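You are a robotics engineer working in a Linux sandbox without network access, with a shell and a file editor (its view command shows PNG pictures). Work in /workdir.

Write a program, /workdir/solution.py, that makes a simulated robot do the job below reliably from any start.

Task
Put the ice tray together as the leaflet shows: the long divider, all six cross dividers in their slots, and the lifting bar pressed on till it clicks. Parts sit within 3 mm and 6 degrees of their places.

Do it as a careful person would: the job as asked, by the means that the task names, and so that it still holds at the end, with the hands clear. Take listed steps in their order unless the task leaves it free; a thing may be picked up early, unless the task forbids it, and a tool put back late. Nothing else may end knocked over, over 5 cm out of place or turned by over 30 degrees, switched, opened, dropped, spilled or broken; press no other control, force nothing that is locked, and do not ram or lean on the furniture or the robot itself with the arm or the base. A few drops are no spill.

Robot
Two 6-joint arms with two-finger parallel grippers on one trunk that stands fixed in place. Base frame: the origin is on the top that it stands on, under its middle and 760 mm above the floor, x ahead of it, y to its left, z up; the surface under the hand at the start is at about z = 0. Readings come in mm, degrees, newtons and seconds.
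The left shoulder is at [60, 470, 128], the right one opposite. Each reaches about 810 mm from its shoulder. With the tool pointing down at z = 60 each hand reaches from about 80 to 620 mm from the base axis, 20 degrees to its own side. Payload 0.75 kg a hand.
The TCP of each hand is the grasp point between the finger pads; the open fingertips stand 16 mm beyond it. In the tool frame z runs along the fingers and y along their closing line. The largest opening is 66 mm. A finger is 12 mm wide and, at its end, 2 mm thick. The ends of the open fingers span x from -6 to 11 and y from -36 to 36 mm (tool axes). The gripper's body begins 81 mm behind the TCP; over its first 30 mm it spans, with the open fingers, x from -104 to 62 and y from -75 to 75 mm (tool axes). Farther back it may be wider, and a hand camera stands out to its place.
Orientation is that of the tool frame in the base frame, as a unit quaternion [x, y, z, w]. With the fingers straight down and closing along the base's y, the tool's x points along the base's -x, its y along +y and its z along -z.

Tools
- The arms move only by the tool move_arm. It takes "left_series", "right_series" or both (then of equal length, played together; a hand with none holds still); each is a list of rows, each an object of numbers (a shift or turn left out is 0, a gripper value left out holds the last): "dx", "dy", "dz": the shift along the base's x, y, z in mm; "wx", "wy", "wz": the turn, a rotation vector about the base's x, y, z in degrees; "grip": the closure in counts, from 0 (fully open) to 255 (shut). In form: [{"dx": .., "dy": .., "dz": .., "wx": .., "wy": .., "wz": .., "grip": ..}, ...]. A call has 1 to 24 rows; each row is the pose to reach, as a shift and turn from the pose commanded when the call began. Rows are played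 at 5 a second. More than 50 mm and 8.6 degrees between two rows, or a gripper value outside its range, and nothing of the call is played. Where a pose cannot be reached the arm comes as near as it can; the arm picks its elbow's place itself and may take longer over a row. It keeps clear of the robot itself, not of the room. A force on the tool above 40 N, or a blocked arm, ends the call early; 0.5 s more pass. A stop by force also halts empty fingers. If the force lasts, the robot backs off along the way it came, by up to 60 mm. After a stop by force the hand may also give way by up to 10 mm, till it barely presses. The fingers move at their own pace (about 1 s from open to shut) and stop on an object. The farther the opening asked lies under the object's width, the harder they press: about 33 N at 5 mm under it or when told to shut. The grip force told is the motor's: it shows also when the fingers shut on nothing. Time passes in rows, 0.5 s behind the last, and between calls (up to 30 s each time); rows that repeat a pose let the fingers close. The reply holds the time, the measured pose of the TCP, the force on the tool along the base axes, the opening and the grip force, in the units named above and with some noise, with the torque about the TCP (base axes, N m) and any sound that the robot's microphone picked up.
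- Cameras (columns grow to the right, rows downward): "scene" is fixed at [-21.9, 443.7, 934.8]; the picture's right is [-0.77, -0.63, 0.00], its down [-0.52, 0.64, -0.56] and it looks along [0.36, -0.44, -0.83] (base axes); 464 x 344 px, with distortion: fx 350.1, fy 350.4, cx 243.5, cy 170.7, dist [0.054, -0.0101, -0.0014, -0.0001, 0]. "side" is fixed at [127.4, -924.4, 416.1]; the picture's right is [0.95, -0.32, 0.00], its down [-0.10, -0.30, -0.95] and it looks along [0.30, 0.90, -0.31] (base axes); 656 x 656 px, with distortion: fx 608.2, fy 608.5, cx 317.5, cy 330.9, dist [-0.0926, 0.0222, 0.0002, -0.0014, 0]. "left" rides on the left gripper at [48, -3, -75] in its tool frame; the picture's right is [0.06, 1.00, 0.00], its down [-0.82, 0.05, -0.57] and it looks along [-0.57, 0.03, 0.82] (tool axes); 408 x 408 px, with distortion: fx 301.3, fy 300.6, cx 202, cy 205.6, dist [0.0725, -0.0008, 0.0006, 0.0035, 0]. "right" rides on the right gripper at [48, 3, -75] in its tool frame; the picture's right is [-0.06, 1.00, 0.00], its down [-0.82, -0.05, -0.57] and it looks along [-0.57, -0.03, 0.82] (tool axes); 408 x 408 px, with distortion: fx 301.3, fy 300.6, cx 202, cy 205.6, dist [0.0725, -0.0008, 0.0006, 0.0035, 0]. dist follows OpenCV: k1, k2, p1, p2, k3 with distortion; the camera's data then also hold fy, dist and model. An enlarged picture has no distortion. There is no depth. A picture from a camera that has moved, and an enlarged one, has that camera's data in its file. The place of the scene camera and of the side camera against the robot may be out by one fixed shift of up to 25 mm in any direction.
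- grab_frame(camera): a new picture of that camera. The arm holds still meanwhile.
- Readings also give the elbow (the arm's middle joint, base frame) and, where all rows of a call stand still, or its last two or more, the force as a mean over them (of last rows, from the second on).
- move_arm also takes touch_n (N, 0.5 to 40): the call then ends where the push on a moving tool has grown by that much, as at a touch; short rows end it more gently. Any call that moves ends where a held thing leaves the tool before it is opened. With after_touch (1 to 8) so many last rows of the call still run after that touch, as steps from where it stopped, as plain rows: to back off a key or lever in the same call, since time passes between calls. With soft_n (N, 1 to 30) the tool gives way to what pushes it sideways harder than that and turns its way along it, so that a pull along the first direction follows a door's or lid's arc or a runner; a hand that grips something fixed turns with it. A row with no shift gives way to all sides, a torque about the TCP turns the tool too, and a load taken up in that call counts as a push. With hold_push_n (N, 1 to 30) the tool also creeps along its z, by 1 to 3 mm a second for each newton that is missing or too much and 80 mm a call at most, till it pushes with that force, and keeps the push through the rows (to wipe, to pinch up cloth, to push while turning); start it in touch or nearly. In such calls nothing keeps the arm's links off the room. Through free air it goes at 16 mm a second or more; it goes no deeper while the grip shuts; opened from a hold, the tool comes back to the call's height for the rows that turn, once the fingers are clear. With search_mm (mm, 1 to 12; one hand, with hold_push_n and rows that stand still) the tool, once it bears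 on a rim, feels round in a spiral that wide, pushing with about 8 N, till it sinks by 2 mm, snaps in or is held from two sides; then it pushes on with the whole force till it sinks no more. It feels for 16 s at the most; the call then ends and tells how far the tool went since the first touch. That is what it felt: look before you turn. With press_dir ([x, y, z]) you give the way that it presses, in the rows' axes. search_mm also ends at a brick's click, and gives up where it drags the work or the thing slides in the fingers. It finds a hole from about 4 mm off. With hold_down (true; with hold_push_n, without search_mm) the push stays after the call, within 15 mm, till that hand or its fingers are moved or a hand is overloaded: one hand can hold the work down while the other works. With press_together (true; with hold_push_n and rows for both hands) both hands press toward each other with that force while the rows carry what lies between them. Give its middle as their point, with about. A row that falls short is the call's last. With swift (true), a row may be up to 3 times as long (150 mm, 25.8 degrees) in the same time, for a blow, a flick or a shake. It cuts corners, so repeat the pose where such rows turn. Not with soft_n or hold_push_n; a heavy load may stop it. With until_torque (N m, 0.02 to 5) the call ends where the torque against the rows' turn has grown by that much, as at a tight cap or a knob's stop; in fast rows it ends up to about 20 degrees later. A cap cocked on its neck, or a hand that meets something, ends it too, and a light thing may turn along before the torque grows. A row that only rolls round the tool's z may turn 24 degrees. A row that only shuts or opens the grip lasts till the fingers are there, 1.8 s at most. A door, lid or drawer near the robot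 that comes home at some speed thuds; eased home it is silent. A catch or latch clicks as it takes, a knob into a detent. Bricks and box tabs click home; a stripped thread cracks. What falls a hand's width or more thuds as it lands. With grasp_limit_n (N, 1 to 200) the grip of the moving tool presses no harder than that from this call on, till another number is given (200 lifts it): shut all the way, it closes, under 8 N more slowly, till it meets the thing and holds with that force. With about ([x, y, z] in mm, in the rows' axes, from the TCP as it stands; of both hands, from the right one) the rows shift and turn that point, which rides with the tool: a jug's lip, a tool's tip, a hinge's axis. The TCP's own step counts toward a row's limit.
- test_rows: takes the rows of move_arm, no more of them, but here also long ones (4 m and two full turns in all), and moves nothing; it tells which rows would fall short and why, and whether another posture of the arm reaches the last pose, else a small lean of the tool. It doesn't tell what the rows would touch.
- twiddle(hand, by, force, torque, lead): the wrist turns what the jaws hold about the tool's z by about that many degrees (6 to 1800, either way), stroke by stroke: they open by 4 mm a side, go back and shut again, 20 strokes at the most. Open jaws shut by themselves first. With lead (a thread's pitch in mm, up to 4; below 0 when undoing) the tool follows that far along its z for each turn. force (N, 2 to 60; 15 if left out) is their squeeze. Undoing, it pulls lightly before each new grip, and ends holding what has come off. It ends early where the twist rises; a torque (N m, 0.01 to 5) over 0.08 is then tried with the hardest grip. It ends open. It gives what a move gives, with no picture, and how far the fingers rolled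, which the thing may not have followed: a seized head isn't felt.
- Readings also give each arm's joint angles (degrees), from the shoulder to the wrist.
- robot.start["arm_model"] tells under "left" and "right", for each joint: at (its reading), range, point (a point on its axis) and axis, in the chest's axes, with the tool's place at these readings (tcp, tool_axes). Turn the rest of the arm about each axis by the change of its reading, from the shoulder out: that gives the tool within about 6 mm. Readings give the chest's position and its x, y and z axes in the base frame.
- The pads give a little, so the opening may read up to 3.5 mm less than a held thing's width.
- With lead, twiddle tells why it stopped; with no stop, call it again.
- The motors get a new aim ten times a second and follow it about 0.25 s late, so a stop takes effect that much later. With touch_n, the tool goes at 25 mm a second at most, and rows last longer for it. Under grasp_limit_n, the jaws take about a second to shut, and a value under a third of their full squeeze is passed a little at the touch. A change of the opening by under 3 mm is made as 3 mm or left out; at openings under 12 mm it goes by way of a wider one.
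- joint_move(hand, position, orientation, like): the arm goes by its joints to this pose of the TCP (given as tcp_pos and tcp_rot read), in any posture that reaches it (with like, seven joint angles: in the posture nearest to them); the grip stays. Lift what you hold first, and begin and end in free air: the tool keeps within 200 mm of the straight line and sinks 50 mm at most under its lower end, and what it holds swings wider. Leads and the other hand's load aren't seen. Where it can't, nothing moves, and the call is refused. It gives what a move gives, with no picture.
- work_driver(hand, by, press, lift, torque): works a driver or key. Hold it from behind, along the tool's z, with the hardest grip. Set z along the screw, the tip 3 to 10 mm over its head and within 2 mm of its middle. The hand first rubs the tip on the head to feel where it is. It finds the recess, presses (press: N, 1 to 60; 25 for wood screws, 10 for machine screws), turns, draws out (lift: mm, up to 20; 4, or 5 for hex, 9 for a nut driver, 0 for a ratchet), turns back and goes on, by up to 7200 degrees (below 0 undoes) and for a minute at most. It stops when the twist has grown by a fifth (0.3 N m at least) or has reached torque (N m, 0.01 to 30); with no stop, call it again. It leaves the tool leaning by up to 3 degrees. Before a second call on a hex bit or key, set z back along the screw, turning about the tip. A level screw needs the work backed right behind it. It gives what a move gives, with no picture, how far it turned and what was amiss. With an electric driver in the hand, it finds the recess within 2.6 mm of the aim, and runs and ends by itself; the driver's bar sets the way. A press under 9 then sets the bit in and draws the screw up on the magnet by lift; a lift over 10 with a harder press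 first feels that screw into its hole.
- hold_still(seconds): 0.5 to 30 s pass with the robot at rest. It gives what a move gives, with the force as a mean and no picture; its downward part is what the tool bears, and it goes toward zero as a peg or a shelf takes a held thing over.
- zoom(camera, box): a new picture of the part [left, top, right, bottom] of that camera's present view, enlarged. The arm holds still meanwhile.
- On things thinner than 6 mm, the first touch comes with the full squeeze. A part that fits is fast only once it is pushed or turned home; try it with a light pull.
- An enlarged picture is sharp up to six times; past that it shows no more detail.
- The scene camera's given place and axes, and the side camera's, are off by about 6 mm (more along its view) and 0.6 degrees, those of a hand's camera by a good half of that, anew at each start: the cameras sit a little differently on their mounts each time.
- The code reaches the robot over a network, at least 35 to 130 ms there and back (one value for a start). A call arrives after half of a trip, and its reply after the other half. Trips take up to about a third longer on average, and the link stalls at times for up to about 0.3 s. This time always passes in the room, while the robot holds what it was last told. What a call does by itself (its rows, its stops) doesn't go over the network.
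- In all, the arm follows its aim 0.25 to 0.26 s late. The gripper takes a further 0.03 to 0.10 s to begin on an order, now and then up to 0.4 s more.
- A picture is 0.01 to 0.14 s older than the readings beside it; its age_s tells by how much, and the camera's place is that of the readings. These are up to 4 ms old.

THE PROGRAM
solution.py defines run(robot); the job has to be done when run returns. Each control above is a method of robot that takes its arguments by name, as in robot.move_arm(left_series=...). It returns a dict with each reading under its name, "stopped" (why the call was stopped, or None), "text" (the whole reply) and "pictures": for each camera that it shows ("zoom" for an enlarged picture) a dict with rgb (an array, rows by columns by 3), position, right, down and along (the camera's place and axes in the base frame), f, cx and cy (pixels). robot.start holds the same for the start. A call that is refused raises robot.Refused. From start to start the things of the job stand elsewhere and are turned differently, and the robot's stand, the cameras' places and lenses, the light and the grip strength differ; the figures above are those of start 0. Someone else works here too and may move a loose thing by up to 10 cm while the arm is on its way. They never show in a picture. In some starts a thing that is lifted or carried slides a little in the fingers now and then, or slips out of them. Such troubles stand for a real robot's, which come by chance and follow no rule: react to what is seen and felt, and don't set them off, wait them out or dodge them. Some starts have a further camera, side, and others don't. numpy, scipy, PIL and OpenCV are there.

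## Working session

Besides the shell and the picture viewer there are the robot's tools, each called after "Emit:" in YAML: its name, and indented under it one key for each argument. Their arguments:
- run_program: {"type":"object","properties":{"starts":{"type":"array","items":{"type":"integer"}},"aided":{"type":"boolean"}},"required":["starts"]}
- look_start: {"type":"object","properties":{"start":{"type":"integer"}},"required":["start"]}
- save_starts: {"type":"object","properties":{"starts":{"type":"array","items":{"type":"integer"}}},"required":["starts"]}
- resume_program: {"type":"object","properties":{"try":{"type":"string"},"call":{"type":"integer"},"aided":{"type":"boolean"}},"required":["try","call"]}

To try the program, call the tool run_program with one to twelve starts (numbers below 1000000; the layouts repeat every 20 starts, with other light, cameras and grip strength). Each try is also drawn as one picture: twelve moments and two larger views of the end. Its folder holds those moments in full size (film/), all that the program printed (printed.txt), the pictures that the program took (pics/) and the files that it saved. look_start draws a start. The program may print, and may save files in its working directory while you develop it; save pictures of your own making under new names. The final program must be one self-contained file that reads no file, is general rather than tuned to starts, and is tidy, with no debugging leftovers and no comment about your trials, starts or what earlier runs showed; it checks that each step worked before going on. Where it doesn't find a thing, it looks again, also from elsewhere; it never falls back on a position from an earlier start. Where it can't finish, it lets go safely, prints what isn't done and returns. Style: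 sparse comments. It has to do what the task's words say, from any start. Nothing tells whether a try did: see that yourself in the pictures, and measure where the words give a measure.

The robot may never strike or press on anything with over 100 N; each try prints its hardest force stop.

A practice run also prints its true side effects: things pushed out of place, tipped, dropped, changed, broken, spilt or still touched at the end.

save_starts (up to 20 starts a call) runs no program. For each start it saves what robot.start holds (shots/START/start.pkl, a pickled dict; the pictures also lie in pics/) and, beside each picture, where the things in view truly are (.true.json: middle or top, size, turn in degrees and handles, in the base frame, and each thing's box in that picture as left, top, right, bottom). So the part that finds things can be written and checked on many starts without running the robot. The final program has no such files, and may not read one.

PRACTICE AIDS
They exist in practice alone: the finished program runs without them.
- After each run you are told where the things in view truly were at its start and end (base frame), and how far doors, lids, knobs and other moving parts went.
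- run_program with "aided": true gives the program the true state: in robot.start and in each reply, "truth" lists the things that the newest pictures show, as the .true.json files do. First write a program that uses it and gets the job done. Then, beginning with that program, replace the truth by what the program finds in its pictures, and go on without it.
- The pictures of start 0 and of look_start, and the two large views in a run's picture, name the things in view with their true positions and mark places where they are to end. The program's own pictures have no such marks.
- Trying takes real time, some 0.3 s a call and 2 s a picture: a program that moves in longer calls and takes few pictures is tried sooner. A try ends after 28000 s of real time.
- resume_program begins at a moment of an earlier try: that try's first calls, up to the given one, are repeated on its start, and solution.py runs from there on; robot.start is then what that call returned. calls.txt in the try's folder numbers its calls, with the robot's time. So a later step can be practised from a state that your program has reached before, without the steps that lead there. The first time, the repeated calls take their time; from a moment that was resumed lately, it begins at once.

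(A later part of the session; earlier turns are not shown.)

```bash
cd /workdir && ls && wc -l src/*.py && cat build.py && head -20 solution.py
```

```text
__pycache__
big.py
build.py
dev.py
exp
lay.py
lay2.py
lint.py
m.py
mont.py
mz.py
old
pics
runs
shots
solution.py
src
start0
t1.py
t10.py
t11.py
t12.py
t13.py
t14.py
t2.py
t20.py
t21.py
t22.py
t23.py
t24.py
t25.py
t26.py
t27.py
t3.py
t4.py
t5.py
t6.py
t7.py
t8.py
t9.py
    84 src/a_geom.py
   179 src/b_shape.py
   314 src/c_vision.py
    79 src/d_belief.py
   312 src/e_arm.py
   336 src/f_scene.py
   616 src/g_job.py
   245 src/z_debug.py
  2165 total
import sys,glob
mode=sys.argv[1] if len(sys.argv)>1 else 'debug'
parts=[open(f).read().rstrip('\n')+'\n' for f in sorted(glob.glob('/workdir/src/[a-y]_*.py'))]
s='\n\n'.join(parts)
if mode!='final':
    s+="\nINJECT = %r"%(sys.argv[2] if len(sys.argv)>2 else None)+"\nPICS = %s\nTRACE = %r\n"%(mode=='debug',['survey','pick','insert','hand_over','press','find','locate','recover','set_down','slide_tray','release','review','withdraw','press_on_top'])+open('/workdir/src/z_debug.py').read()
else:
    s=''.join(l for l in s.splitlines(True) if not l.strip().startswith('log('))
open('/workdir/solution.py','w').write(s)
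compile(s,'solution.py','exec'); print(len(s.splitlines()),'lines')
"""Assembles the ice tray: long divider, six cross dividers, lifting bar.

One hand carries a part while the other hand's camera watches. Edge models of
the parts are fitted to the pictures, and the carrying hand is steered by that.
Units: mm, degrees, newtons.
"""
import itertools

import cv2
import numpy as np
from scipy.spatial.transform import Rotation

X, Y, Z = np.eye(3)
DOWN = np.diag([-1.0, 1.0, -1.0])
RAD = np.pi / 180


# ---------------------------------------------------------------- poses

def rot(vector):
```

```bash
cd /workdir && cat src/g_job.py
```

```text
# ---------------------------------------------------------------- the job

EASY, HARD = -4, 4  # costs of a grasp with room to spare, and of one with none


class Job(Scene):
    def __init__(self, robot):
        super().__init__(robot)
        self.troubles = Trouble, robot.Refused, np.linalg.LinAlgError
        self.tray_home, self.open_steps = None, list(self.parts)

    def stretch(self, poses):
        """For tray poses (x, y, yaw), how far from a shoulder its farthest slot lies."""
        axis = SLOTS[-1] * np.c_[np.cos(poses[:, 2] * RAD), np.sin(poses[:, 2] * RAD)]
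        return np.max([norm(poses[:, :2] + k * axis - arm.tool.points[0, :2], axis=1)
                       for arm in self.arms for k in (1, -1)], axis=0)

    def room(self, start, goal):
        """Whether the tray can slide from start to goal without meeting anything."""
        ring = np.array(rectangle(-123, 123, -51, 51))
        wall = [(x, y, z) for x, y in np.linspace(ring, np.roll(ring, 1, 0), 12).reshape(-1, 2) for z in (2, 16, 30)]
        things = [t for t in self.obstacles(self.tray) if t.parent is None]
        gaps = [min(t.gap(apply(flat(*p), wall)) for t in things) for p in np.linspace(start, goal, 9)]
        return min(gaps) > min(8, gaps[0] - 1) and gaps[-1] > 14

    def tray_now(self):
        return np.array([*self.tray.T[:2, 3], heading(self.tray.T[:3, 0])])

    def move_tray(self, wish, stretch=np.inf):
        """Slides the tray as near to wish as the room and this limit on the stretch allow."""
        now = self.tray_now()
        moves = np.mgrid[-200:201:10, -200:201:10, -90:91:6].reshape(3, -1).T
        goals = wish + moves[np.argsort(norm(moves * [1, 1, 1.3], axis=1))]
        for goal in goals[(self.stretch(goals) < stretch) & (goals[:, 0] > 235)]:
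            if self.room(now, goal):
                return self.slide_tray(flat(*goal))
        print("There is no room to move the tray.")

    def tray_in_reach(self):
        return self.stretch(self.tray_now()[None])[0] < 562

    def bring_tray(self):
        """Sees to it that both hands reach all slots with the fingers upright."""
        if not self.tray_in_reach():
            self.move_tray(self.tray_now(), 548)

    def make_room(self, part):
        """Slides the tray off a loose part that it hems in; tells whether it did."""
        beside = not self.tray.covers(part.middle()) and self.tray.gap(apply(part.world(), part.shape.points)) < 60
        if part.parent is not None or not beside:
            return False
        now, stand, options = self.tray_now(), self.tray.T, [(self.choose(part)[0] - 3, None)]
        for move in itertools.product((0, 50, -50), (0, 50, -50), (0, 30, -30)):
            if now[0] + move[0] > 235 and self.room(now, now + move):
                self.tray.T = goal = flat(*(now + move))
                options.append((self.choose(part)[0] + norm(move) / 25, goal))
                self.tray.T = stand
        log("make room", [round(o[0], 1) for o in options])
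        goal = min(options, key=lambda o: o[0])[1]
        if goal is not None:
            self.slide_tray(goal)
            self.locate(part)
        return goal is not None

    def return_tray(self):
        if self.tray_home is not None and self.locked():
            self.check_tray(self.left)
            way = self.tray_home - self.tray_now()
            way[2] = wrap(way[2], 180)
            if norm(way * [1, 1, 1.7]) > 25:
                self.move_tray(self.tray_now() + way)

    def approach_tray(self, arm, T):
        """Brings an empty hand to this pose in the tray's frame and looks with both cameras."""
        arm.settle(self.tray.world() @ T)
        if not any([self.see(view, self.tray) for view in (arm.partner.look(self.tray_outline()), arm.look())]):
            raise Trouble("the tray is not where it was")

    def slide_tray(self, goal):
        """Takes the tray by its wall and slides it over the table."""
        start, options = self.tray.world(), []
        for arm, side, turn in itertools.product(self.arms, *[(np.eye(4), TURNED)] * 2):
            G = side @ flat(0, 49.5, 0) @ turn @ pose((PAD, 0, 39), DOWN)
            ends = [arm.tool.reach(raised(T @ G, 60)) for T in (start, goal)]
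            if all(q is not None for q in ends) and abs(ends[0][5] - ends[1][5]) < 150 and not self.held(arm):
                blocked = self.leeway(self.tray, hull(start @ G, 24)) < 2
                log("wall", arm.side, round(self.leeway(self.tray, hull(start @ G, 24)), 1))
                options.append((max(abs(q[5]) / 10 - q[2] for q in ends) + 100 * blocked, arm, G))
        if not options:
            raise Trouble("the tray is out of reach")
        _, arm, G = min(options, key=lambda o: o[0])
        watcher, self.tray_home = arm.partner, self.tray_now() if self.tray_home is None else self.tray_home
        self.watch_from(watcher)
        arm.open(24)
        arm.go(raised(start @ G, 100))
        arm.feel()
        for height in (55, 26):
            self.approach_tray(arm, raised(G, height))
        arm.settle(raised(self.tray.world() @ G, 20))
        arm.go(self.tray.world() @ G, 60)
        arm.shut(3)
        held = inv(arm.tool.T) @ self.tray.world()
        arm.go(goal @ G, 70, free=False)
        behind = (goal @ G - arm.tool.T)[:3, 3] * [1, 1, 0]
        log("behind", behind, arm.force)
        arm.go(pose(behind.clip(-20, 20)) @ goal @ G, 70, free=False)
        T = arm.tool.T @ held
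        self.tray.T = flat(T[0, 3], T[1, 3], heading(T[:3, 0]))
        self.belief.reset(self.tray, [4, 4, 0.3, 0.05, 0.05, 3])
        arm.open(24)
        arm.go(raised(arm.tool.T, 100), 100, free=False)
        self.see(arm.look(), self.tray)
        self.check_tray(watcher)

    def meeting(self, giver, part, grasp):
        """Where a part held by its edges can be passed on: its pose and the other hand's grasp."""
        sign = giver.inward
        taken = min(part.face_grasps(), key=lambda g: g.T[0, 0] * grasp.T[0, 3])
        up, across = unit(np.array([0, sign, 1])), unit(np.array([0, sign, -1])) * grasp.T[1, 2]
        for x, y in itertools.product((280, 240, 320), (0, -50, -100)):
            T = pose((x, y * sign, 160), np.array([np.cross(across, up), across, up]).T)
            if all(arm.tool.reach(back(T @ g.T, d)) is not None
                   for arm, g in ((giver, grasp), (giver.partner, taken)) for d in (0, 110)):
                return T, taken
        return None

    def choose(self, part):
        """The cost, the hand and the grasp for taking the part with most room to spare."""
        options = [(np.inf, None, None)]
        for grasp in part.grasps():
            tool = self.reach_for(part, grasp)
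            lean = np.degrees(np.arccos(-tool[2, 2].clip(-1, 1)))
            room = self.leeway(part, hull(tool, grasp.width, grasp.opening)) if lean < 50 else -np.inf
            for arm in self.arms if room > -3 else ():
                ends = [arm.tool.reach(back(tool, d)) for d in (0, 90)]
                if all(q is not None for q in ends) and (not grasp.by_edges or self.meeting(arm, part, grasp)):
                    # a tightly folded arm is stiff, a stretched one soft and unsure
                    posture = max(ends[0][2] - 125, 0) / 3 + max(90 - ends[0][2], 0) / 30 + abs(ends[0][5]) / 200
                    repeats = sum(a is arm and np.allclose(g.T, grasp.T) for a, g in part.tried)
                    options.append((grasp.cost - 4 * min(room, 2.5) + lean / 20 + posture + 2 * repeats, arm, grasp))
        log("grasp", part.name, *[(round(float(o[0]), 1), o[1].side, o[2].cost, bool(o[2].upside_down), o[2].T[:3, 3]) for o in sorted(options[1:], key=lambda o: o[0])[:2]])
        return min(options, key=lambda o: o[0])

    def put_off(self, part):
        """Cross dividers are alike, so one that is hemmed in waits for the others; gives the part to take."""
        steps = self.open_steps
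        spares = [c for c in steps if c in self.crosses and not any(map(self.tray.covers, c.outline()))]
        if part in spares and not self.holder(part) and self.choose(part)[0] > EASY:
            order = sorted(spares, key=lambda c: max(self.way_out(c)[0], EASY))
            for cross, (k, place) in zip(order, [(steps.index(c), c.place) for c in spares]):
                steps[k], cross.place = cross, place
            part.lost = part is not steps[0] and part.parent is None
        return steps[0]

    def way_out(self, part):
        """The cost of getting a part; for a wedged cross divider also the hand and the path that push it free."""
        T, options = part.world(), [(self.choose(part)[0], None, None)]
        loose = part in self.crosses and part.parent is None and not self.tray.covers(part.middle())
        for way, travel in itertools.product((1, -1), (30, 44)) if loose and options[0][0] > HARD else ():
            along = unit(way * T[:3, 0] * [1, 1, 0])
            part.T = pose(travel * along) @ T
            cost, part.T = self.choose(part)[0], T
            for share, yaw, arm in itertools.product((0.15, 0.5, 0.7, 0.85), (90, -90), self.arms):
                R = rot(Z * (heading(along) + yaw)) @ DOWN
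                tip = apply(T, part.size * [-way / 2, 0, share]) - 6 * Z
                path = [pose(tip + d * along - R @ (PAD, 0, TIP), R) for d in np.linspace(-15, travel - 4, 6)]
                room = self.leeway(part, np.vstack([hull(back(P, -3), 0) for P in path]))
                if room > 2 and all(arm.has_room(P) for P in (raised(path[0], 100), path[0], path[-1])):
                    posture = abs(arm.tool.reach(path[0])[5]) / 200
                    options.append((cost + 8 - min(room, 5) + posture, arm, inv(T) @ path))
        log("way out", part.name, round(options[0][0], 1), sorted(round(float(o[0]), 1) for o in options[1:])[:3])
        return min(options, key=lambda o: o[0])

    def dislodge(self, part):
        """Pushes a wedged cross divider along its length till it sticks out far enough to be taken."""
        for _ in range(3):
            _, arm, path = self.way_out(part)
            if arm is None:
                return
            self.watch_from(arm.partner)
            arm.go(raised(part.world() @ path[0], 100))
            arm.feel()
            for height in (100, 50):
                arm.settle(raised(part.world() @ path[0], height))
                self.see_part(arm, part)
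            arm.open(0)
            for height in (12, 0):
                arm.settle(raised(part.world() @ path[0], height), rounds=2)
            arm.go(part.world() @ path[-1], 30, free=False)
            log("pushed", untwist(inv(part.world() @ path[-1]) @ arm.tool.T), arm.force)
            arm.go(raised(arm.tool.T, 90), 80, free=False)
            self.locate(part)

    def reach_for(self, part, grasp):
        """The tool's pose for this grasp; a part that leans in a slot would jam, so it is taken upright."""
        T = part.world() @ grasp.T @ pose(Z * TIP)
        if part.world()[2, 2] > np.cos(10 * RAD):
            T[:3, :3] = rot(Z * heading(part.world()[:3, 0])) @ grasp.T[:3, :3]
        return back(T, TIP)

    def see_part(self, arm, part):
        """Updates a part that is about to be taken from the hand's own picture."""
        view, stand = arm.look(), part.parent if part.parent in self.fixtures else None
        seen = stand and self.see(view, stand)
        if stand and stand.lost:
            raise Trouble(f"the {stand.name} is not where it was")
        if part.parent is None:
            self.see_nearest(view, part.middle())
        # seen edge-on, a loose divider tells little of its distance
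        edge_on = abs(unit(view.eye() - part.middle()) @ part.world()[:3, 1]) < 0.15 and part is not self.bar
        vague = np.array([5, 0, 15, 0, 5, 0]) * (edge_on and not stand)
        if not self.belief.measure(view, part, slack=np.array([4, 3, 3, 5, 4, 2]), vague=vague) and not seen:
            raise Trouble(f"the {part.name} is not where it was")

    def take(self, arm, part, grasp):
        """Closes in on the part along the fingers and grips it."""
        wide = min(66, grasp.width + 33)  # wide-open fingers leave the camera a better view
        roomy = self.leeway(part, hull(back(self.reach_for(part, grasp), grasp.depth + 6), wide)) > 6
        arm.open(wide if roomy else grasp.opening)
        arm.go(back(self.reach_for(part, grasp), 90))
        arm.feel()
        self.see_part(arm, part)
        for distance in (grasp.depth + 14, grasp.depth + 6):
            arm.settle(back(self.reach_for(part, grasp), distance))
            self.see_part(arm, part)
        arm.open(grasp.opening)
        arm.settle(back(self.reach_for(part, grasp), grasp.depth + 3))
        if grasp.by_edges:
            arm.sink(self.reach_for(part, grasp), touch=part is not self.bar)
        else:
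            arm.go(self.reach_for(part, grasp), 60)
        log("at grasp", untwist(inv(part.world() @ grasp.T) @ arm.tool.T))
        arm.shut(grasp.width)
        offset = untwist(grasp.T @ inv(arm.tool.T) @ part.world())
        part.parent, part.T, part.grasp = arm.tool, inv(grasp.T) @ twist(offset * grasp.free), grasp
        self.belief.reset(part, 0.35 + grasp.free * [1.2, 1.2, 1.2, 0, 0.7, 0.7] + np.r_[0, 0, 0, 3, 0, 0] * grasp.by_edges)

    def see_held(self, part, *views):
        """Updates a part in a hand, where it may have slid."""
        self.belief.doubt(part, 0.12 + part.grasp.free * [1.5, 1.5, 2.5, 0, 1.5, 1.5])
        seen, slack = False, 1 + part.grasp.free * [6, 6, 8, 0, 10, 10]
        for view in views:
            seen |= self.belief.measure(view, part, slack=None if seen else slack)
        return seen

    def holder(self, part):
        return next((arm for arm in self.arms if part.parent is arm.tool), None)

    def pick(self, part):
        if part.parent in self.fixtures:
            self.belief.reset(part, [1.5, 0.4, 0.2, 3, 0.1, 0.3])
        _, arm, grasp = self.choose(part)
        if arm is None:
            raise Trouble(f"the {part.name} is out of reach")
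        part.tried.append((arm, grasp))
        self.watch_from(arm.partner)
        self.take(arm, part, grasp)

    def draw_out(self, part):
        """Raises a part off its seat; circling keeps it from taking others out of the tray with it."""
        arm = self.holder(part)
        if self.tray.covers(part.middle()):
            arm.wiggle(arm.tool.T, raised(arm.tool.T, 25), 1.2, 5)
        else:
            arm.go(raised(arm.tool.T, 25), 50, free=False)

    def lift(self, part):
        arm = self.holder(part)
        start, stands = arm.tool.T, [t for t in (self.rack, self.board) if t.covers(part.middle())]
        self.draw_out(part)
        arm.go(raised(arm.tool.T, 65), free=False)
        view = arm.look()
        self.see_held(part, view)
        log("in hand", untwist(part.grasp.T @ part.T))
        for stand in stands:
            if not self.see(view, stand) and self.hangs(stand, view, arm.tool.T @ inv(start)):
                arm.go(start, 50, free=False)
< truncated lines 278-283 >
...on @ stand.T
        quality = self.belief.match([view], stand, [stand], slack=np.array([3, 3, 6, 5, 8, 3]))[0]
        stand.T = rest
        return quality > 0.55

    def leave_part(self, part):
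        arm = self.holder(part)
        self.lose(part)
        arm.open(part.grasp.opening + 6)
        arm.retreat(back(arm.tool.T, 110))

    def hand_over(self, part):
        """Passes a part that is held by its edges to the other hand, which takes it by its faces."""
        giver, grasp = self.holder(part), part.grasp
        T, taken = self.meeting(giver, part, grasp)
        self.watch_from(giver.partner)
        giver.go(T @ inv(part.T), 120)
        self.see_held(part, giver.look())
        log("in hand", untwist(part.grasp.T @ part.T))
        giver.offering = True
        self.take(giver.partner, part, taken)
        giver.open(grasp.opening)
        giver.go(back(giver.tool.T, 90), 80, free=False)
        self.watch_from(giver)
        self.see_held(part, self.holder(part).look())
        log("in hand", untwist(part.grasp.T @ part.T))

    def aim(self, part, height):
        """The tool's pose that holds the part this high over its place."""
        return raised(self.tray.world() @ part.place, height) @ inv(part.T)

    def error(self, part):
        """How far the part is from its place, which it may take either way round."""
        return min((untwist(inv(self.tray.world() @ part.place @ turn) @ part.world()) for turn in (np.eye(4), TURNED)),
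                   key=lambda error: norm(error[3:]))

    def in_place(self, part, height=0.0):
        error = self.error(part)
        return norm(error[:2]) < 2.8 and abs(error[2]) < 2.5 + height and norm(error[3:]) < 4

    def watch(self, part):
        """Both cameras look at the tray and the part in the hand; gives how far it is from its place."""
        arm = self.holder(part)
        views = arm.partner.look(np.vstack([self.tray_outline(), part.outline()])), arm.look()
        if not any([self.see(view, self.tray) for view in views]):
            raise Trouble("the tray is not where it was")
        if not self.see_held(part, *views):
            raise Trouble(f"the {part.name} is not to be seen in the hand")
        log("error", self.error(part), untwist(part.grasp.T @ part.T))
        return self.error(part)

    def check_way_up(self, part):
        view, T = self.holder(part).partner.look(part.outline()), part.T
        quality = self.belief.match([view], part, [part])[0]
        part.T = T @ part.flip
        if quality < 0.75 and self.belief.match([view], part, [part], slack=2 * part.grasp.free)[0] > quality + 0.12:
            part.grasp = part.inverted(part.grasp)
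        else:
            part.T = T

    def well_held(self, part):
        """Whether the part is the right way up and the fingers will have room at its place."""
        grasp = part.grasp
        return not grasp.upside_down and self.leeway(part, hull(self.aim(part, -3), grasp.width, grasp.opening)) > 0

    def insert(self, part):
        """Carries the part over its slot and threads it in."""
        arm, entry, options = self.holder(part), part.entry, []
        for part.place in (part.place, part.place @ TURNED):
            q = arm.tool.reach(self.aim(part, 40))
            options += [] if q is None else [(abs(q[5] - arm.tool.q[5]) + abs(q[5]), part.place)]
        if not options:
            raise Trouble(f"the place of the {part.name} is out of reach")
        part.place = min(options, key=lambda o: o[0])[1]
        self.watch_from(arm.partner)
        arm.go(self.aim(part, entry + 55))
        arm.feel()
        arm.settle(self.aim(part, entry + 22))
        self.watch(part)
        self.check_way_up(part)
        for _ in range(3):
            if not self.well_held(part):
                raise Trouble(f"the {part.name} sits badly in the hand")
            arm.settle(self.aim(part, entry + 6), 0.8)
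            error = self.watch(part)
            if norm(error[:2]) < 1.2 and norm(error[3:]) < 1:
                break
        for top, low in ((entry + 1, entry - 8), (9, 0)) if part is self.bar else ((entry + 1, entry - 14),):
            arm.wiggle(self.aim(part, top), self.aim(part, low), 1.5, (top - low) // 4 + 1)
            error = self.watch(part)
            if error[2] > low + 6.5 or norm(error[3:]) > 3:
                raise Trouble(f"the {part.name} caught on its way in")

    def push_home(self, part):
        arm = self.holder(part)
        if (part.world()[:3, 0] @ (self.tray.world() @ part.place)[:3, 0]) < 0:
            part.place = part.place @ TURNED
        for depth in (2, 6):
            arm.go(self.aim(part, -depth), 40, free=False)
            self.watch(part)
            if self.in_place(part):
                return
        raise Trouble(f"the {part.name} did not go home")

    def clicked(self):
        return any("snap" in arm.heard for arm in self.arms)

    def locked(self):
        """Whether the bar is on for good; its click tells that better than a picture does."""
        return self.clicked() and norm(self.error(self.bar)[:3]) < 8

    def press(self, arm):
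        """Leans on the bar, harder step by step, till it clicks."""
        rest, start = arm.command, arm.tool.T[2, 3]
        for depth in range(10, 70, 5):
            if self.clicked() or arm.force[2] > 34 or start - arm.tool.T[2, 3] > 12:
                break
            arm.play([arm.tool.solve(raised(arm.tool.forward(rest), -depth), rest)] * 2)
            log("press", depth, arm.force, round(start - arm.tool.T[2, 3], 1), arm.heard)
        arm.play(np.linspace(arm.command, rest, 4)[1:])

    def press_on_top(self):
        """Presses the bar with both fingertips on its handle, where a grip would slide."""
        options = []
        for arm, yaw in itertools.product(self.arms, (90, -90)):
            G = self.bar.place @ flat(0, 0, yaw) @ pose((PAD, 0, self.bar.size[2] + TIP), DOWN)
            q = arm.tool.reach(raised(self.tray.world() @ G, 50))
            options += [] if q is None else [(abs(q[5]), arm, G)]
        if not options:
            raise Trouble("the lifting bar is out of reach")
        _, arm, G = min(options, key=lambda o: o[0])
        self.watch_from(arm.partner)
        arm.open(36)
        arm.go(raised(self.tray.world() @ G, 50))
        arm.feel()
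        for height in (25, 10):
            self.approach_tray(arm, raised(G, height))
        arm.settle(raised(self.tray.world() @ G, 7), 0.8)
        arm.go(raised(self.tray.world() @ G, -1), 40, free=False)
        self.press(arm)
        arm.go(raised(arm.tool.T, 80), 80, free=False)
        if not self.clicked():
            raise Trouble("the lifting bar did not click")

    def release(self, part):
        arm = self.holder(part)
        arm.open(part.grasp.opening)
        part.parent, part.T = self.tray, part.place
        arm.go(raised(arm.tool.T, 30), 60, free=False)
        arm.go(raised(arm.tool.T, 60))
        if self.amiss([part], arm.partner.look(self.tray_outline()), arm.look()):
            raise Trouble(f"the {part.name} is not in its place")

    def amiss(self, parts, *views):
        """Those of the parts in the tray that the pictures do not show in their places."""
        unseen = list(parts)
        for part in parts:
            self.belief.reset(part, [0.5, 0.5, 2, 1, 1, 0.3])
        for view in views:
            self.see(view, self.tray)
            for part in parts:
                if self.belief.measure(view, part) and part in unseen:
                    unseen.remove(part)
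        log("seated", *[(part not in unseen, self.error(part)) for part in parts])
        # the bar clicks only on dividers that are down
        return [part for part in parts if part in unseen or not (self.in_place(part) or self.locked())]

    def set_down(self, part):
        """Puts the part in the hand on a free spot of the table; one that is upside down is laid over."""
        arm, options = self.holder(part), []
        posture = pose(R=rot(X * 28 * part.grasp.upside_down) @ DOWN @ part.grasp.T[:3, :3].T)
        line = np.outer(np.linspace(-0.5, 0.5, 21), X * part.size[0]) + 5 * Z
        for x, y, yaw in itertools.product(range(160, 421, 20), range(-400, 301, 20), range(0, 360, 90)):
            points = apply(flat(x, y, yaw), line)
            room = min(clearance(points, self.obstacles(part)), 450 - points[:, 0].max(), points[:, 0].min() - 110)
            if room > 22:
                options.append((norm(points[10] - part.middle()) - 15 * min(room, part.size[2] + 15), flat(x, y, yaw)))
        for _, spot in sorted(options, key=lambda o: o[0]):
            tool = spot @ posture @ inv(part.T)
            tool = raised(tool, 1 - apply(tool @ inv(arm.tool.T), part.outline())[:, 2].min())
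            if (all(arm.has_room(raised(tool, z)) for z in (0, 90))
                    and self.leeway(part, hull(tool, part.grasp.opening + 6)) > -3):
                arm.go(raised(tool, 90))
                arm.go(tool, 60, free=False)
                return self.leave_part(part)
        raise Trouble(f"there is no room to put the {part.name} down")

    def withdraw(self):
        """After trouble: empty hands open, and both hands draw back."""
        for arm in sorted(self.arms, key=lambda a: bool(self.held(a))):
            part, arm.offering = self.held(arm), False
            if part and (arm.gap < max(1.0, part.grasp.width - 4) or self.locked()):
                self.lose(part)
                part = None
            if not part and arm.gap < 65:
                arm.open(arm.gap + 16)
            if part and arm.tool.T[2, 3] < 85:
                self.draw_out(part)
            near = arm.distance(arm.tool.q, arm.partner.tool.q) < 0
            if arm.tool.T[2, 3] < 125 or (near and not part):
                arm.retreat(raised(arm.tool.T, 140 - arm.tool.T[2, 3]) if part else back(arm.tool.T, 90))
            arm.resume()
        for arm in sorted(self.arms, key=lambda a: -a.inward * a.tool.T[1, 3]):
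            if not self.held(arm):
                self.watch_from(arm)

    def recover(self, regrip):
        """Takes stock again of the tray and of the next part."""
        part = self.open_steps[0]
        arm = self.holder(part)
        self.check_tray(arm.partner if arm else self.left)
        if arm and (regrip or not self.tray_in_reach() or not (part.grasp.by_edges or self.well_held(part))):
            self.set_down(part)
        self.bring_tray()
        if not self.holder(part):
            part.lost, stand = True, self.rack if part in self.crosses else self.board
            try:
                self.find(stand, stand.middle())
            except Trouble as trouble:
                print(f"Going on: {trouble}.")

    def fit(self):
        """One go at putting the next part into its place, from wherever it is now."""
        part = self.open_steps[0]
        if part.lost:
            self.locate(part)
            if self.locked() if part is self.bar else self.in_place(part):
                part.attach(self.tray)
                return
        part = self.put_off(part)
        if part.lost:
            self.locate(part)
        shifted = self.make_room(part)
        in_slot = not self.holder(part) and self.in_place(part, 8)
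        if not self.holder(part):
            self.dislodge(part)
            self.pick(part)
            if not in_slot:
                self.lift(part)
        if part.grasp.upside_down:
            raise Trouble(f"the {part.name} is upside down")
        if part.grasp.by_edges:
            self.hand_over(part)
        if not in_slot:
            for arm in self.arms:
                arm.heard = ""
            self.insert(part)
        self.push_home(part)
        if part is self.bar:
            self.press(self.holder(part))
        self.release(part)
        if part is self.bar and not self.clicked():
            self.press_on_top()
        if shifted and part is not self.bar:
            self.bring_tray()

    def persist(self, step, recover=None, tries=4):
        knocks = 0
        for attempt in range(tries):
            try:
                if attempt:
                    self.withdraw()
                if attempt and recover:
                    recover(attempt % 3 == 0)
                return step()
            except self.troubles as trouble:
                log("TROUBLE", trouble)
                knocks += isinstance(trouble, Knock)
                if attempt == tries - 1 or knocks == 3:
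                    raise
                print(f"Trying again: {trouble}.")

    def install(self, leave=0):
        while len(self.open_steps) > leave:
            self.persist(self.fit, self.recover, 10)
            del self.open_steps[0]

    def plan(self):
        """Gives each part its place; the cross dividers go in from one end."""
        self.long.place, self.bar.place = flat(0, 0, 0, FLOOR), flat(0, 0, 0, 32)
        crosses = sorted(self.crosses, key=lambda c: norm(c.middle() - self.tray.middle()))
        near = np.sign(self.tray.T[0, 0]) * np.sign(wrap(heading(self.tray.T[:3, 0]), 180)) * np.sign(self.rack.T[1, 3])
        for cross, x in zip(crosses, near * SLOTS):
            cross.place = flat(x, 0, 90, FLOOR)
        self.open_steps = [self.long] + crosses + [self.bar]

    def review(self):
        """Looks the fitted parts over from both sides; any that is out of place is to be done again."""
        for arm in self.arms:
            self.check_tray(arm)
        fitted = self.load(self.tray)[1:]
        if self.bar in fitted:
            fitted.remove(self.long)  # the bar sits on it and hides it
        for part in self.amiss(fitted, *[arm.look(self.tray_outline()) for arm in self.arms])[::-1]:
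            part.lost = True
            self.open_steps.insert(0, part)

    def prepare(self):
        self.survey()
        self.check_tray(self.left)
        self.bring_tray()
        self.plan()

    def assemble(self):
        self.persist(self.prepare)
        self.install(leave=1)
        self.bar.lost = True
        self.persist(self.review)
        self.install()
        self.persist(self.review)
        if self.open_steps == [self.bar]:  # no divider goes in past the bar
            self.install()

    def let_go(self):
        self.withdraw()
        for part in filter(self.holder, self.parts):
            self.set_down(part)
        for arm in self.arms:
            self.watch_from(arm)


def run(robot):
    job = Job(robot)
    for aim, step in (("assemble the tray", job.assemble),
                      ("put the tray back", lambda: job.persist(job.return_tray)),
                      ("clear the hands", lambda: job.persist(job.let_go))):
        try:
            step()
        except job.troubles as trouble:
            print(f"Could not {aim}: {trouble}.")
    if job.open_steps:
        print("Not done: " + ", ".join(part.name for part in job.open_steps) + ".")
    else:
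        print("The ice tray is assembled.")
```

Emit:
run_program:
  starts: [206,208]

```text
start 206: the program ran to its end; ended at 1842 s after 884 calls; force stops 0; side effects: none; picture: runs/053_start206/film.png
truly, at the start (base frame, mm): ice tray middle [342.0, 77.0, 18.0], turned 161.0 degrees; long divider middle [338.0, -260.0, 31.0], turned -90.0 degrees; cross divider middle [308.0, 405.0, 34.0], turned 0.0 degrees; cross divider middle [308.0, 367.0, 34.0], turned 0.0 degrees; cross divider middle [308.0, 329.0, 34.0], turned 0.0 degrees; cross divider middle [308.0, 291.0, 34.0], turned 0.0 degrees; cross divider middle [308.0, 253.0, 34.0], turned 0.0 degrees; cross divider middle [308.0, 215.0, 34.0], turned 0.0 degrees; lifting bar middle [278.0, -260.0, 34.0], turned -90.0 degrees; divider rack middle [308.0, 310.0, 11.0], turned -90.0 degrees; drying board middle [308.0, -260.0, 11.0], turned -90.0 degrees; crisper box middle [475.0, 606.0, 86.0], turned -90.0 degrees; nutcracker lever middle [667.0, 462.0, 200.0], turned to 100.0 degrees (shut 0.0, open 100.0); nutcracker middle [527.0, 462.0, 29.0], turned -90.0 degrees; ice tray leaflet middle [656.0, -203.0, 133.0], turned -87.0 degrees; coffee mill crank middle [650.0, 36.0, 237.0], turned to 0.0 degrees (shut 0.0, open 360.0)
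truly, at the end (base frame, mm): ice tray middle [254.0, 34.0, 18.0], turned 162.0 degrees; long divider middle [254.0, 34.0, 25.0], turned -18.0 degrees; cross divider middle [181.0, 236.0, 2.0], turned -90.0 degrees; cross divider middle [270.0, 29.0, 28.0], turned 72.0 degrees; cross divider middle [303.0, 18.0, 28.0], turned 72.0 degrees; cross divider middle [238.0, 39.0, 28.0], turned 72.0 degrees; cross divider middle [205.0, 49.0, 28.0], turned -108.0 degrees; cross divider middle [335.0, 7.0, 28.0], turned -108.0 degrees; lifting bar middle [278.0, -260.0, 34.0], turned -90.0 degrees; drying board middle [308.0, -260.0, 11.0], turned -90.0 degrees; divider rack middle [355.0, 311.0, 11.0], turned -100.0 degrees; ice tray leaflet middle [656.0, -203.0, 133.0], turned -87.0 degrees; coffee mill crank middle [650.0, 36.0, 237.0], turned to 0.0 degrees (shut 0.0, open 360.0)
truly, parts that move: nutcracker lever turns from 0 (shut) to 100 (open) degrees: 100 at the start, 100 to 100 on the way, 100 at the end; coffee mill crank turns from 0 (shut) to 360 (open) degrees: 0 at the start, 0 to 0 on the way, 0 at the end
Trying again: wedged on purpose.
Trying again: the left arm cannot reach its next pose.
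Trying again: wedged on purpose.
Trying again: the cross divider 5 is not where it was.
Trying again: the cross divider 5 is not where it was.
Trying again: the cross divider 1 is not where it was.
Trying again: the tray is not to be seen.
Trying again: the tray is not to be seen.
Trying again: the tray is not to be seen.
Trying again: the tray is not to be seen.
Trying again: the tray is not to be seen.
Trying again: the tray is not to be seen.
Trying again: the tray is not to be seen.
Trying again: the tray is not to be seen.
Could not assemble the tray: the cross divider 1 is not where it was.
Not done: cross divider 1, lifting bar.

start 208: the program ran to its end; ended at 1432 s after 816 calls; force stops 0; side effects: none; picture: runs/053_start208/film.png
truly, at the start (base frame, mm): ice tray middle [338.0, -49.0, 18.0], turned 149.0 degrees; long divider middle [330.0, -324.0, 31.0], turned -93.0 degrees; cross divider middle [302.0, 345.0, 34.0], turned 2.0 degrees; cross divider middle [303.0, 307.0, 34.0], turned 2.0 degrees; cross divider middle [305.0, 269.0, 34.0], turned 2.0 degrees; cross divider middle [307.0, 231.0, 34.0], turned 2.0 degrees; cross divider middle [308.0, 193.0, 34.0], turned 2.0 degrees; cross divider middle [310.0, 155.0, 34.0], turned 2.0 degrees; lifting bar middle [270.0, -320.0, 34.0], turned -93.0 degrees; divider rack middle [306.0, 250.0, 11.0], turned -88.0 degrees; coffee mill crank middle [650.0, -14.0, 237.0], turned to 0.0 degrees (shut 0.0, open 360.0); drying board middle [300.0, -322.0, 11.0], turned -93.0 degrees; nutcracker middle [527.0, 412.0, 29.0], turned -90.0 degrees; nutcracker lever middle [667.0, 412.0, 200.0], turned to 100.0 degrees (shut 0.0, open 100.0); ice tray leaflet middle [639.0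, -283.0, 133.0], turned -96.0 degrees; crisper box middle [475.0, 556.0, 86.0], turned -90.0 degrees
truly, at the end (base frame, mm): ice tray middle [356.0, -50.0, 18.0], turned 151.0 degrees; long divider middle [356.0, -51.0, 25.0], turned -29.0 degrees; cross divider middle [341.0, -42.0, 28.0], turned 61.0 degrees; cross divider middle [430.0, -91.0, 28.0], turned 61.0 degrees; cross divider middle [401.0, -75.0, 28.0], turned 61.0 degrees; cross divider middle [311.0, -26.0, 28.0], turned -119.0 degrees; cross divider middle [371.0, -59.0, 28.0], turned 61.0 degrees; cross divider middle [282.0, -9.0, 28.0], turned -119.0 degrees; lifting bar middle [356.0, -51.0, 50.0], turned 151.0 degrees; divider rack middle [314.0, 242.0, 11.0], turned -90.0 degrees; drying board middle [299.0, -322.0, 11.0], turned -93.0 degrees; ice tray leaflet middle [639.0, -283.0, 133.0], turned -96.0 degrees; coffee mill crank middle [650.0, -14.0, 237.0], turned to 0.0 degrees (shut 0.0, open 360.0); folded white t-shirt middle [271.0, -370.0, -174.0], turned -89.0 degrees; nutcracker middle [527.0, 412.0, 29.0], turned -90.0 degrees
truly, parts that move: coffee mill crank turns from 0 (shut) to 360 (open) degrees: 0 at the start, 0 to 0 on the way, 0 at the end; nutcracker lever turns from 0 (shut) to 100 (open) degrees: 100 at the start, 100 to 100 on the way, 100 at the end
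Trying again: wedged on purpose.
Trying again: the left hand did not get the grip it meant.
Trying again: the left hand did not get the grip it meant.
Trying again: the left hand did not get the grip it meant.
Trying again: the left hand did not get the grip it meant.
Trying again: wedged on purpose.
Trying again: the left hand met something.
The ice tray is assembled.
```

```bash
cd /workdir && grep -v '^\[.*\] m[0-9]' runs/053_start206/log.txt | cut -c1-220 | tail -130
```

```text
[514 922.0] at grasp [-0.5 -0.1  0.3 -0.1 -0.2  0.2]
[516 924.6] gap 46.9 47.7
[519 927.4] in hand [ 1.  -0.2 -0.2  0.3  0.6  0. ]
[519 927.4] > hand_over cross divider 5
[521 931.8] in hand [ 1.  -0.3 -0.2  0.4  0.6 -0.3]
[531 944.8] at grasp [-0.1 -0.1  0.   0.2  0.1  0.3]
[533 946.8] gap 2.0 3.0
[535 950.2] distance left 25 25
[537 953.7] in hand [-2.7  1.3 -6.6  1.4  1.2 -0.1]
[537 953.7] > insert cross divider 5
[541 959.6] error [ 7.6  2.7 53.2  0.2 -2.   0.1] [ 1.8  1.1 -0.4  1.4  1.  -0. ]
[547 966.8] error [ 0.5  0.9 40.3  0.   0.  -0.2] [ 1.8  1.1 -0.3  1.4  1.2  0. ]
[551 977.0] error [-0.2  0.6 24.8  0.1  0.8  0.4] [ 1.9  1.1 -0.1  1.4  1.2 -0. ]
[554 984.4] error [ 0.4  1.4  1.1  0.3 -0.1  0.2] [ 2.   1.2  0.1  1.5  1.1 -0. ]
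[554 984.4] > release cross divider 5
[559 991.6] seated (True, array([-0.1,  0.3,  0.7,  0.5,  0.1, -0. ]))
[559 991.6] > locate cross divider 1
[566 1006.5] inspect [0.45, 0.33, 0.3, 0.14, 0.12, 0.12, 0.14] (array([303.4, 406.6,   7.7]), array([ 0.1, -1.9,  9.8]))
[570 1021.4] inspect [0.38, 0.87, 0.33, 0.67, 0.66, 0.66, 0.87, 0.87, 0.66] (array([309.4, 402.2,  11.2]), array([ 0.1, -8.7,  5. ]))
[570 1021.4] grasp cross divider 1 (19.3, 'left', 5, False, array([36.2, 14.5, 23.9])) (20.3, 'left', 5, False, array([29.8, 14.5, 23.9]))
[570 1021.4] grasp cross divider 1 (19.3, 'left', 5, False, array([36.2, 14.5, 23.9])) (20.3, 'left', 5, False, array([29.8, 14.5, 23.9]))
[570 1021.4] grasp cross divider 1 (9.4, 'left', 8, False, array([36.2, 14.5, 23.9])) (10.5, 'left', 8, False, array([29.8, 14.5, 23.9]))
[570 1021.4] grasp cross divider 1 (-3.4, 'left', 5, False, array([36.2, 14.5, 23.9])) (-2.7, 'left', 5, False, array([29.8, 14.5, 23.9]))
[570 1021.4] grasp cross divider 1 (17.3, 'left', 8, False, array([-29.8,  14.5,  23.9])) (18.3, 'left', 8, False, array([-36.2,  14.5,  23.9]))
[570 1021.4] grasp cross divider 1 (6.2, 'left', 5, False, array([-29.8,  14.5,  23.9])) (7.2, 'left', 5, False, array([-36.2,  14.5,  23.9]))
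[570 1021.4] way out cross divider 1 19.3 [0.5, 0.8, 10.4]
[570 1021.4] grasp cross divider 1 (19.3, 'left', 5, False, array([36.2, 14.5, 23.9])) (20.3, 'left', 5, False, array([29.8, 14.5, 23.9]))
[570 1021.4] grasp cross divider 1 (9.4, 'left', 8, False, array([36.2, 14.5, 23.9])) (10.5, 'left', 8, False, array([29.8, 14.5, 23.9]))
[570 1021.4] grasp cross divider 1 (-3.4, 'left', 5, False, array([36.2, 14.5, 23.9])) (-2.7, 'left', 5, False, array([29.8, 14.5, 23.9]))
[570 1021.4] grasp cross divider 1 (17.3, 'left', 8, False, array([-29.8,  14.5,  23.9])) (18.3, 'left', 8, False, array([-36.2,  14.5,  23.9]))
[570 1021.4] grasp cross divider 1 (6.2, 'left', 5, False, array([-29.8,  14.5,  23.9])) (7.2, 'left', 5, False, array([-36.2,  14.5,  23.9]))
[570 1021.4] way out cross divider 1 19.3 [0.5, 0.8, 10.4]
[583 1059.9] pushed [ 0.  -1.1 -0.7  0.  -0.1  0.2] [-4.5  0.1  2.9]
[584 1062.3] > locate cross divider 1
[591 1076.5] inspect [0.09, 0.09, 0.09] (array([306.4, 410.4,  11.6]), array([ 0.1, -0.6, 10. ]))
[595 1088.7] inspect [0.26, 0.85, 0.14, 0.42, 0.65, 0.65, 0.85, 0.85, 0.64] (array([355.6, 396.5,  11.4]), array([-1. , -8.6,  5.1]))
[595 1088.7] grasp cross divider 1 (14.9, 'left', 5, False, array([36.2, 14.5, 23.9])) (15.5, 'left', 5, False, array([29.8, 14.5, 23.9]))
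[595 1088.7] grasp cross divider 1 (-3.4, 'left', 5, False, array([36.2, 14.5, 23.9])) (-2.7, 'left', 5, False, array([29.8, 14.5, 23.9]))
[595 1088.7] grasp cross divider 1 (-3.4, 'left', 5, False, array([36.2, 14.5, 23.9])) (-2.7, 'left', 5, False, array([29.8, 14.5, 23.9]))
[595 1088.7] grasp cross divider 1 (13.0, 'left', 8, False, array([-29.8,  14.5,  23.9])) (14.0, 'left', 8, False, array([-36.2,  14.5,  23.9]))
[595 1088.7] grasp cross divider 1 (2.9, 'left', 5, False, array([-29.8,  14.5,  23.9])) (3.9, 'left', 5, False, array([-36.2,  14.5,  23.9]))
[595 1088.7] way out cross divider 1 14.9 [0.0, 0.0, 0.2]
[609 1121.0] pushed [-0.3  0.5  0.4  0.2  0.2  0.3] [-3.4 -0.2  0.7]
[610 1123.4] > locate cross divider 1
[617 1136.8] inspect [0.18, 0.22, 0.12] (array([347.1, 406.5,  23.9]), array([ 0.1, -1.2,  9.9]))
[621 1150.1] inspect [0.17, 0.15, 0.87, 0.59, 0.26, 0.59, 0.87, 0.87, 0.59] (array([393.4, 391.3,   9.9]), array([-1.3, -8.5,  5.1]))
[621 1150.1] grasp cross divider 1 (-0.8, 'left', 5, False, array([-36.2, -14.5,  23.9])) (-0.1, 'left', 5, False, array([-29.8, -14.5,  23.9]))
[621 1150.1] way out cross divider 1 -0.8 []
[621 1150.1] > pick cross divider 1
[621 1150.1] grasp cross divider 1 (-0.8, 'left', 5, False, array([-36.2, -14.5,  23.9])) (-0.1, 'left', 5, False, array([-29.8, -14.5,  23.9]))
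[634 1177.4] sink 6 [ 0.4  0.9 -5.5] [-2.2  0.5 -0.9]
[635 1178.4] sink 4 [-0.   0.  -5.2] [-1.3  0.4  0.9]
[636 1179.4] sink 2 [ 0.  -0.3 -2.6] [ 0.7 -0.1  0.7]
[637 1180.4] sink 0 [0.3 1.1 0.5] [ 0.2 -0.7  2.5]
[638 1181.4] sink -1.5 [0.  0.3 1.2] [1.9 0.6 0.3]
[639 1182.4] sink -3 [0.  0.9 3.2] [ 0.8 -0.6  0.1]
[639 1182.4] at grasp [ 0.   0.9  3.2 -0.1  0.1 -0.1]
[641 1184.9] gap 46.8 47.7
[644 1187.7] in hand [ 0.3 -3.2  0.1  0.5 -0.2 -0.4]
[644 1187.7] > hand_over cross divider 1
[646 1193.4] in hand [ 0.4 -3.1  0.2  0.6 -0.3 -0.2]
[649 1199.0] TROUBLE the cross divider 1 is not where it was
[649 1199.0] > withdraw
[650 1200.9] distance right 26 26
[652 1206.0] > recover 
[654 1213.3] > find tray 
[672 1256.1] TROUBLE the tray is not to be seen
[672 1256.1] > withdraw
[673 1265.0] > recover 
[674 1265.0] > find tray 
[692 1314.3] TROUBLE the tray is not to be seen
[692 1314.3] > withdraw
[693 1323.4] > recover 
[694 1323.4] > find tray 
[712 1373.0] TROUBLE the tray is not to be seen
[712 1373.0] > withdraw
[713 1382.5] > recover 
[714 1382.5] > find tray 
[732 1433.1] TROUBLE the tray is not to be seen
[732 1433.1] > withdraw
[733 1441.4] > recover 
[734 1441.4] > find tray 
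[752 1493.0] TROUBLE the tray is not to be seen
[752 1493.0] > withdraw
[753 1502.8] > recover 
[754 1502.8] > find tray 
[772 1554.5] TROUBLE the tray is not to be seen
[772 1554.5] > withdraw
[773 1562.3] > recover 
[774 1562.3] > find tray 
[792 1614.2] TROUBLE the tray is not to be seen
[792 1614.2] > withdraw
[793 1623.2] > recover 
[794 1623.2] > find tray 
[812 1668.0] TROUBLE the tray is not to be seen
[812 1668.0] > withdraw
[813 1675.8] > recover 
[814 1675.8] > find tray 
[834 1732.7] > set_down cross divider 1
[838 1749.3] FORCE left [-19.3   3.6  29.9] [202.  307.8  17.4]
[839 1752.5] > find rack 
[842 1757.2] > locate cross divider 1
[850 1773.3] inspect [0.3, 0.95, 0.64, 0.95, 0.64] (array([182.1, 276.9,   1.6]), array([10. ,  0.1,  0. ]))
[850 1773.3] grasp cross divider 1 (-1.7, 'left', 5, False, array([-36.2,  14.5,  23.9])) (-0.7, 'left', 5, False, array([-29.8,  14.5,  23.9]))
[850 1773.3] grasp cross divider 1 (-1.7, 'left', 5, False, array([-36.2,  14.5,  23.9])) (-0.7, 'left', 5, False, array([-29.8,  14.5,  23.9]))
[850 1773.3] way out cross divider 1 -1.7 []
[850 1773.3] grasp cross divider 1 (-1.7, 'left', 5, False, array([-36.2,  14.5,  23.9])) (-0.7, 'left', 5, False, array([-29.8,  14.5,  23.9]))
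[850 1773.3] way out cross divider 1 -1.7 []
[850 1773.3] > pick cross divider 1
[850 1773.3] grasp cross divider 1 (-1.7, 'left', 5, False, array([-36.2,  14.5,  23.9])) (-0.7, 'left', 5, False, array([-29.8,  14.5,  23.9]))
[860 1791.7] sink 6 [-0.4  0.4 -6.4] [ 1.4 -0.4  0.5]
[861 1792.7] sink 4 [-0.1  0.1 -3.6] [ 0.1 -0.6  2.2]
[862 1793.7] sink 2 [-0.3  0.3 -2.3] [-0.1 -0.2  1.6]
[863 1794.9] sink 0 [ 0.1 -0.3 -0. ] [-0.6 -0.2  1.6]
[864 1795.9] sink -1.5 [ 0.1 -0.1  0.2] [-2.3  3.4  8.3]
[864 1795.9] at grasp [ 0.1 -0.1  0.2  0.1  0.   0.2]
[866 1798.4] gap 46.9 47.7
[869 1801.2] in hand [ 0.1  0.6 -0.3  0.3  0.8  0. ]
[869 1801.2] > hand_over cross divider 1
[871 1805.8] in hand [-0.1  0.8 -0.3  0.4  0.9  0.7]
[874 1811.0] TROUBLE the cross divider 1 is not where it was
[874 1811.0] > withdraw
[875 1813.4] distance right 23 23
[877 1818.1] > set_down cross divider 1
[884 1842.3] tray [249.8  36.    0. ] -20.8
[884 1842.3] rack [349.  313.7  -0.1] -100.3
[884 1842.3] board [ 302.8 -257.9    0.2] -90.5
[884 1842.3] left offsets [ 1.5 -0.3  0.5 -3.1  0.4 -2.3]
[884 1842.3] right offsets [-0.6  0.9 -1.4  1.2  3.4  1.3]
[884 1842.3] cpu 658.640564372
```

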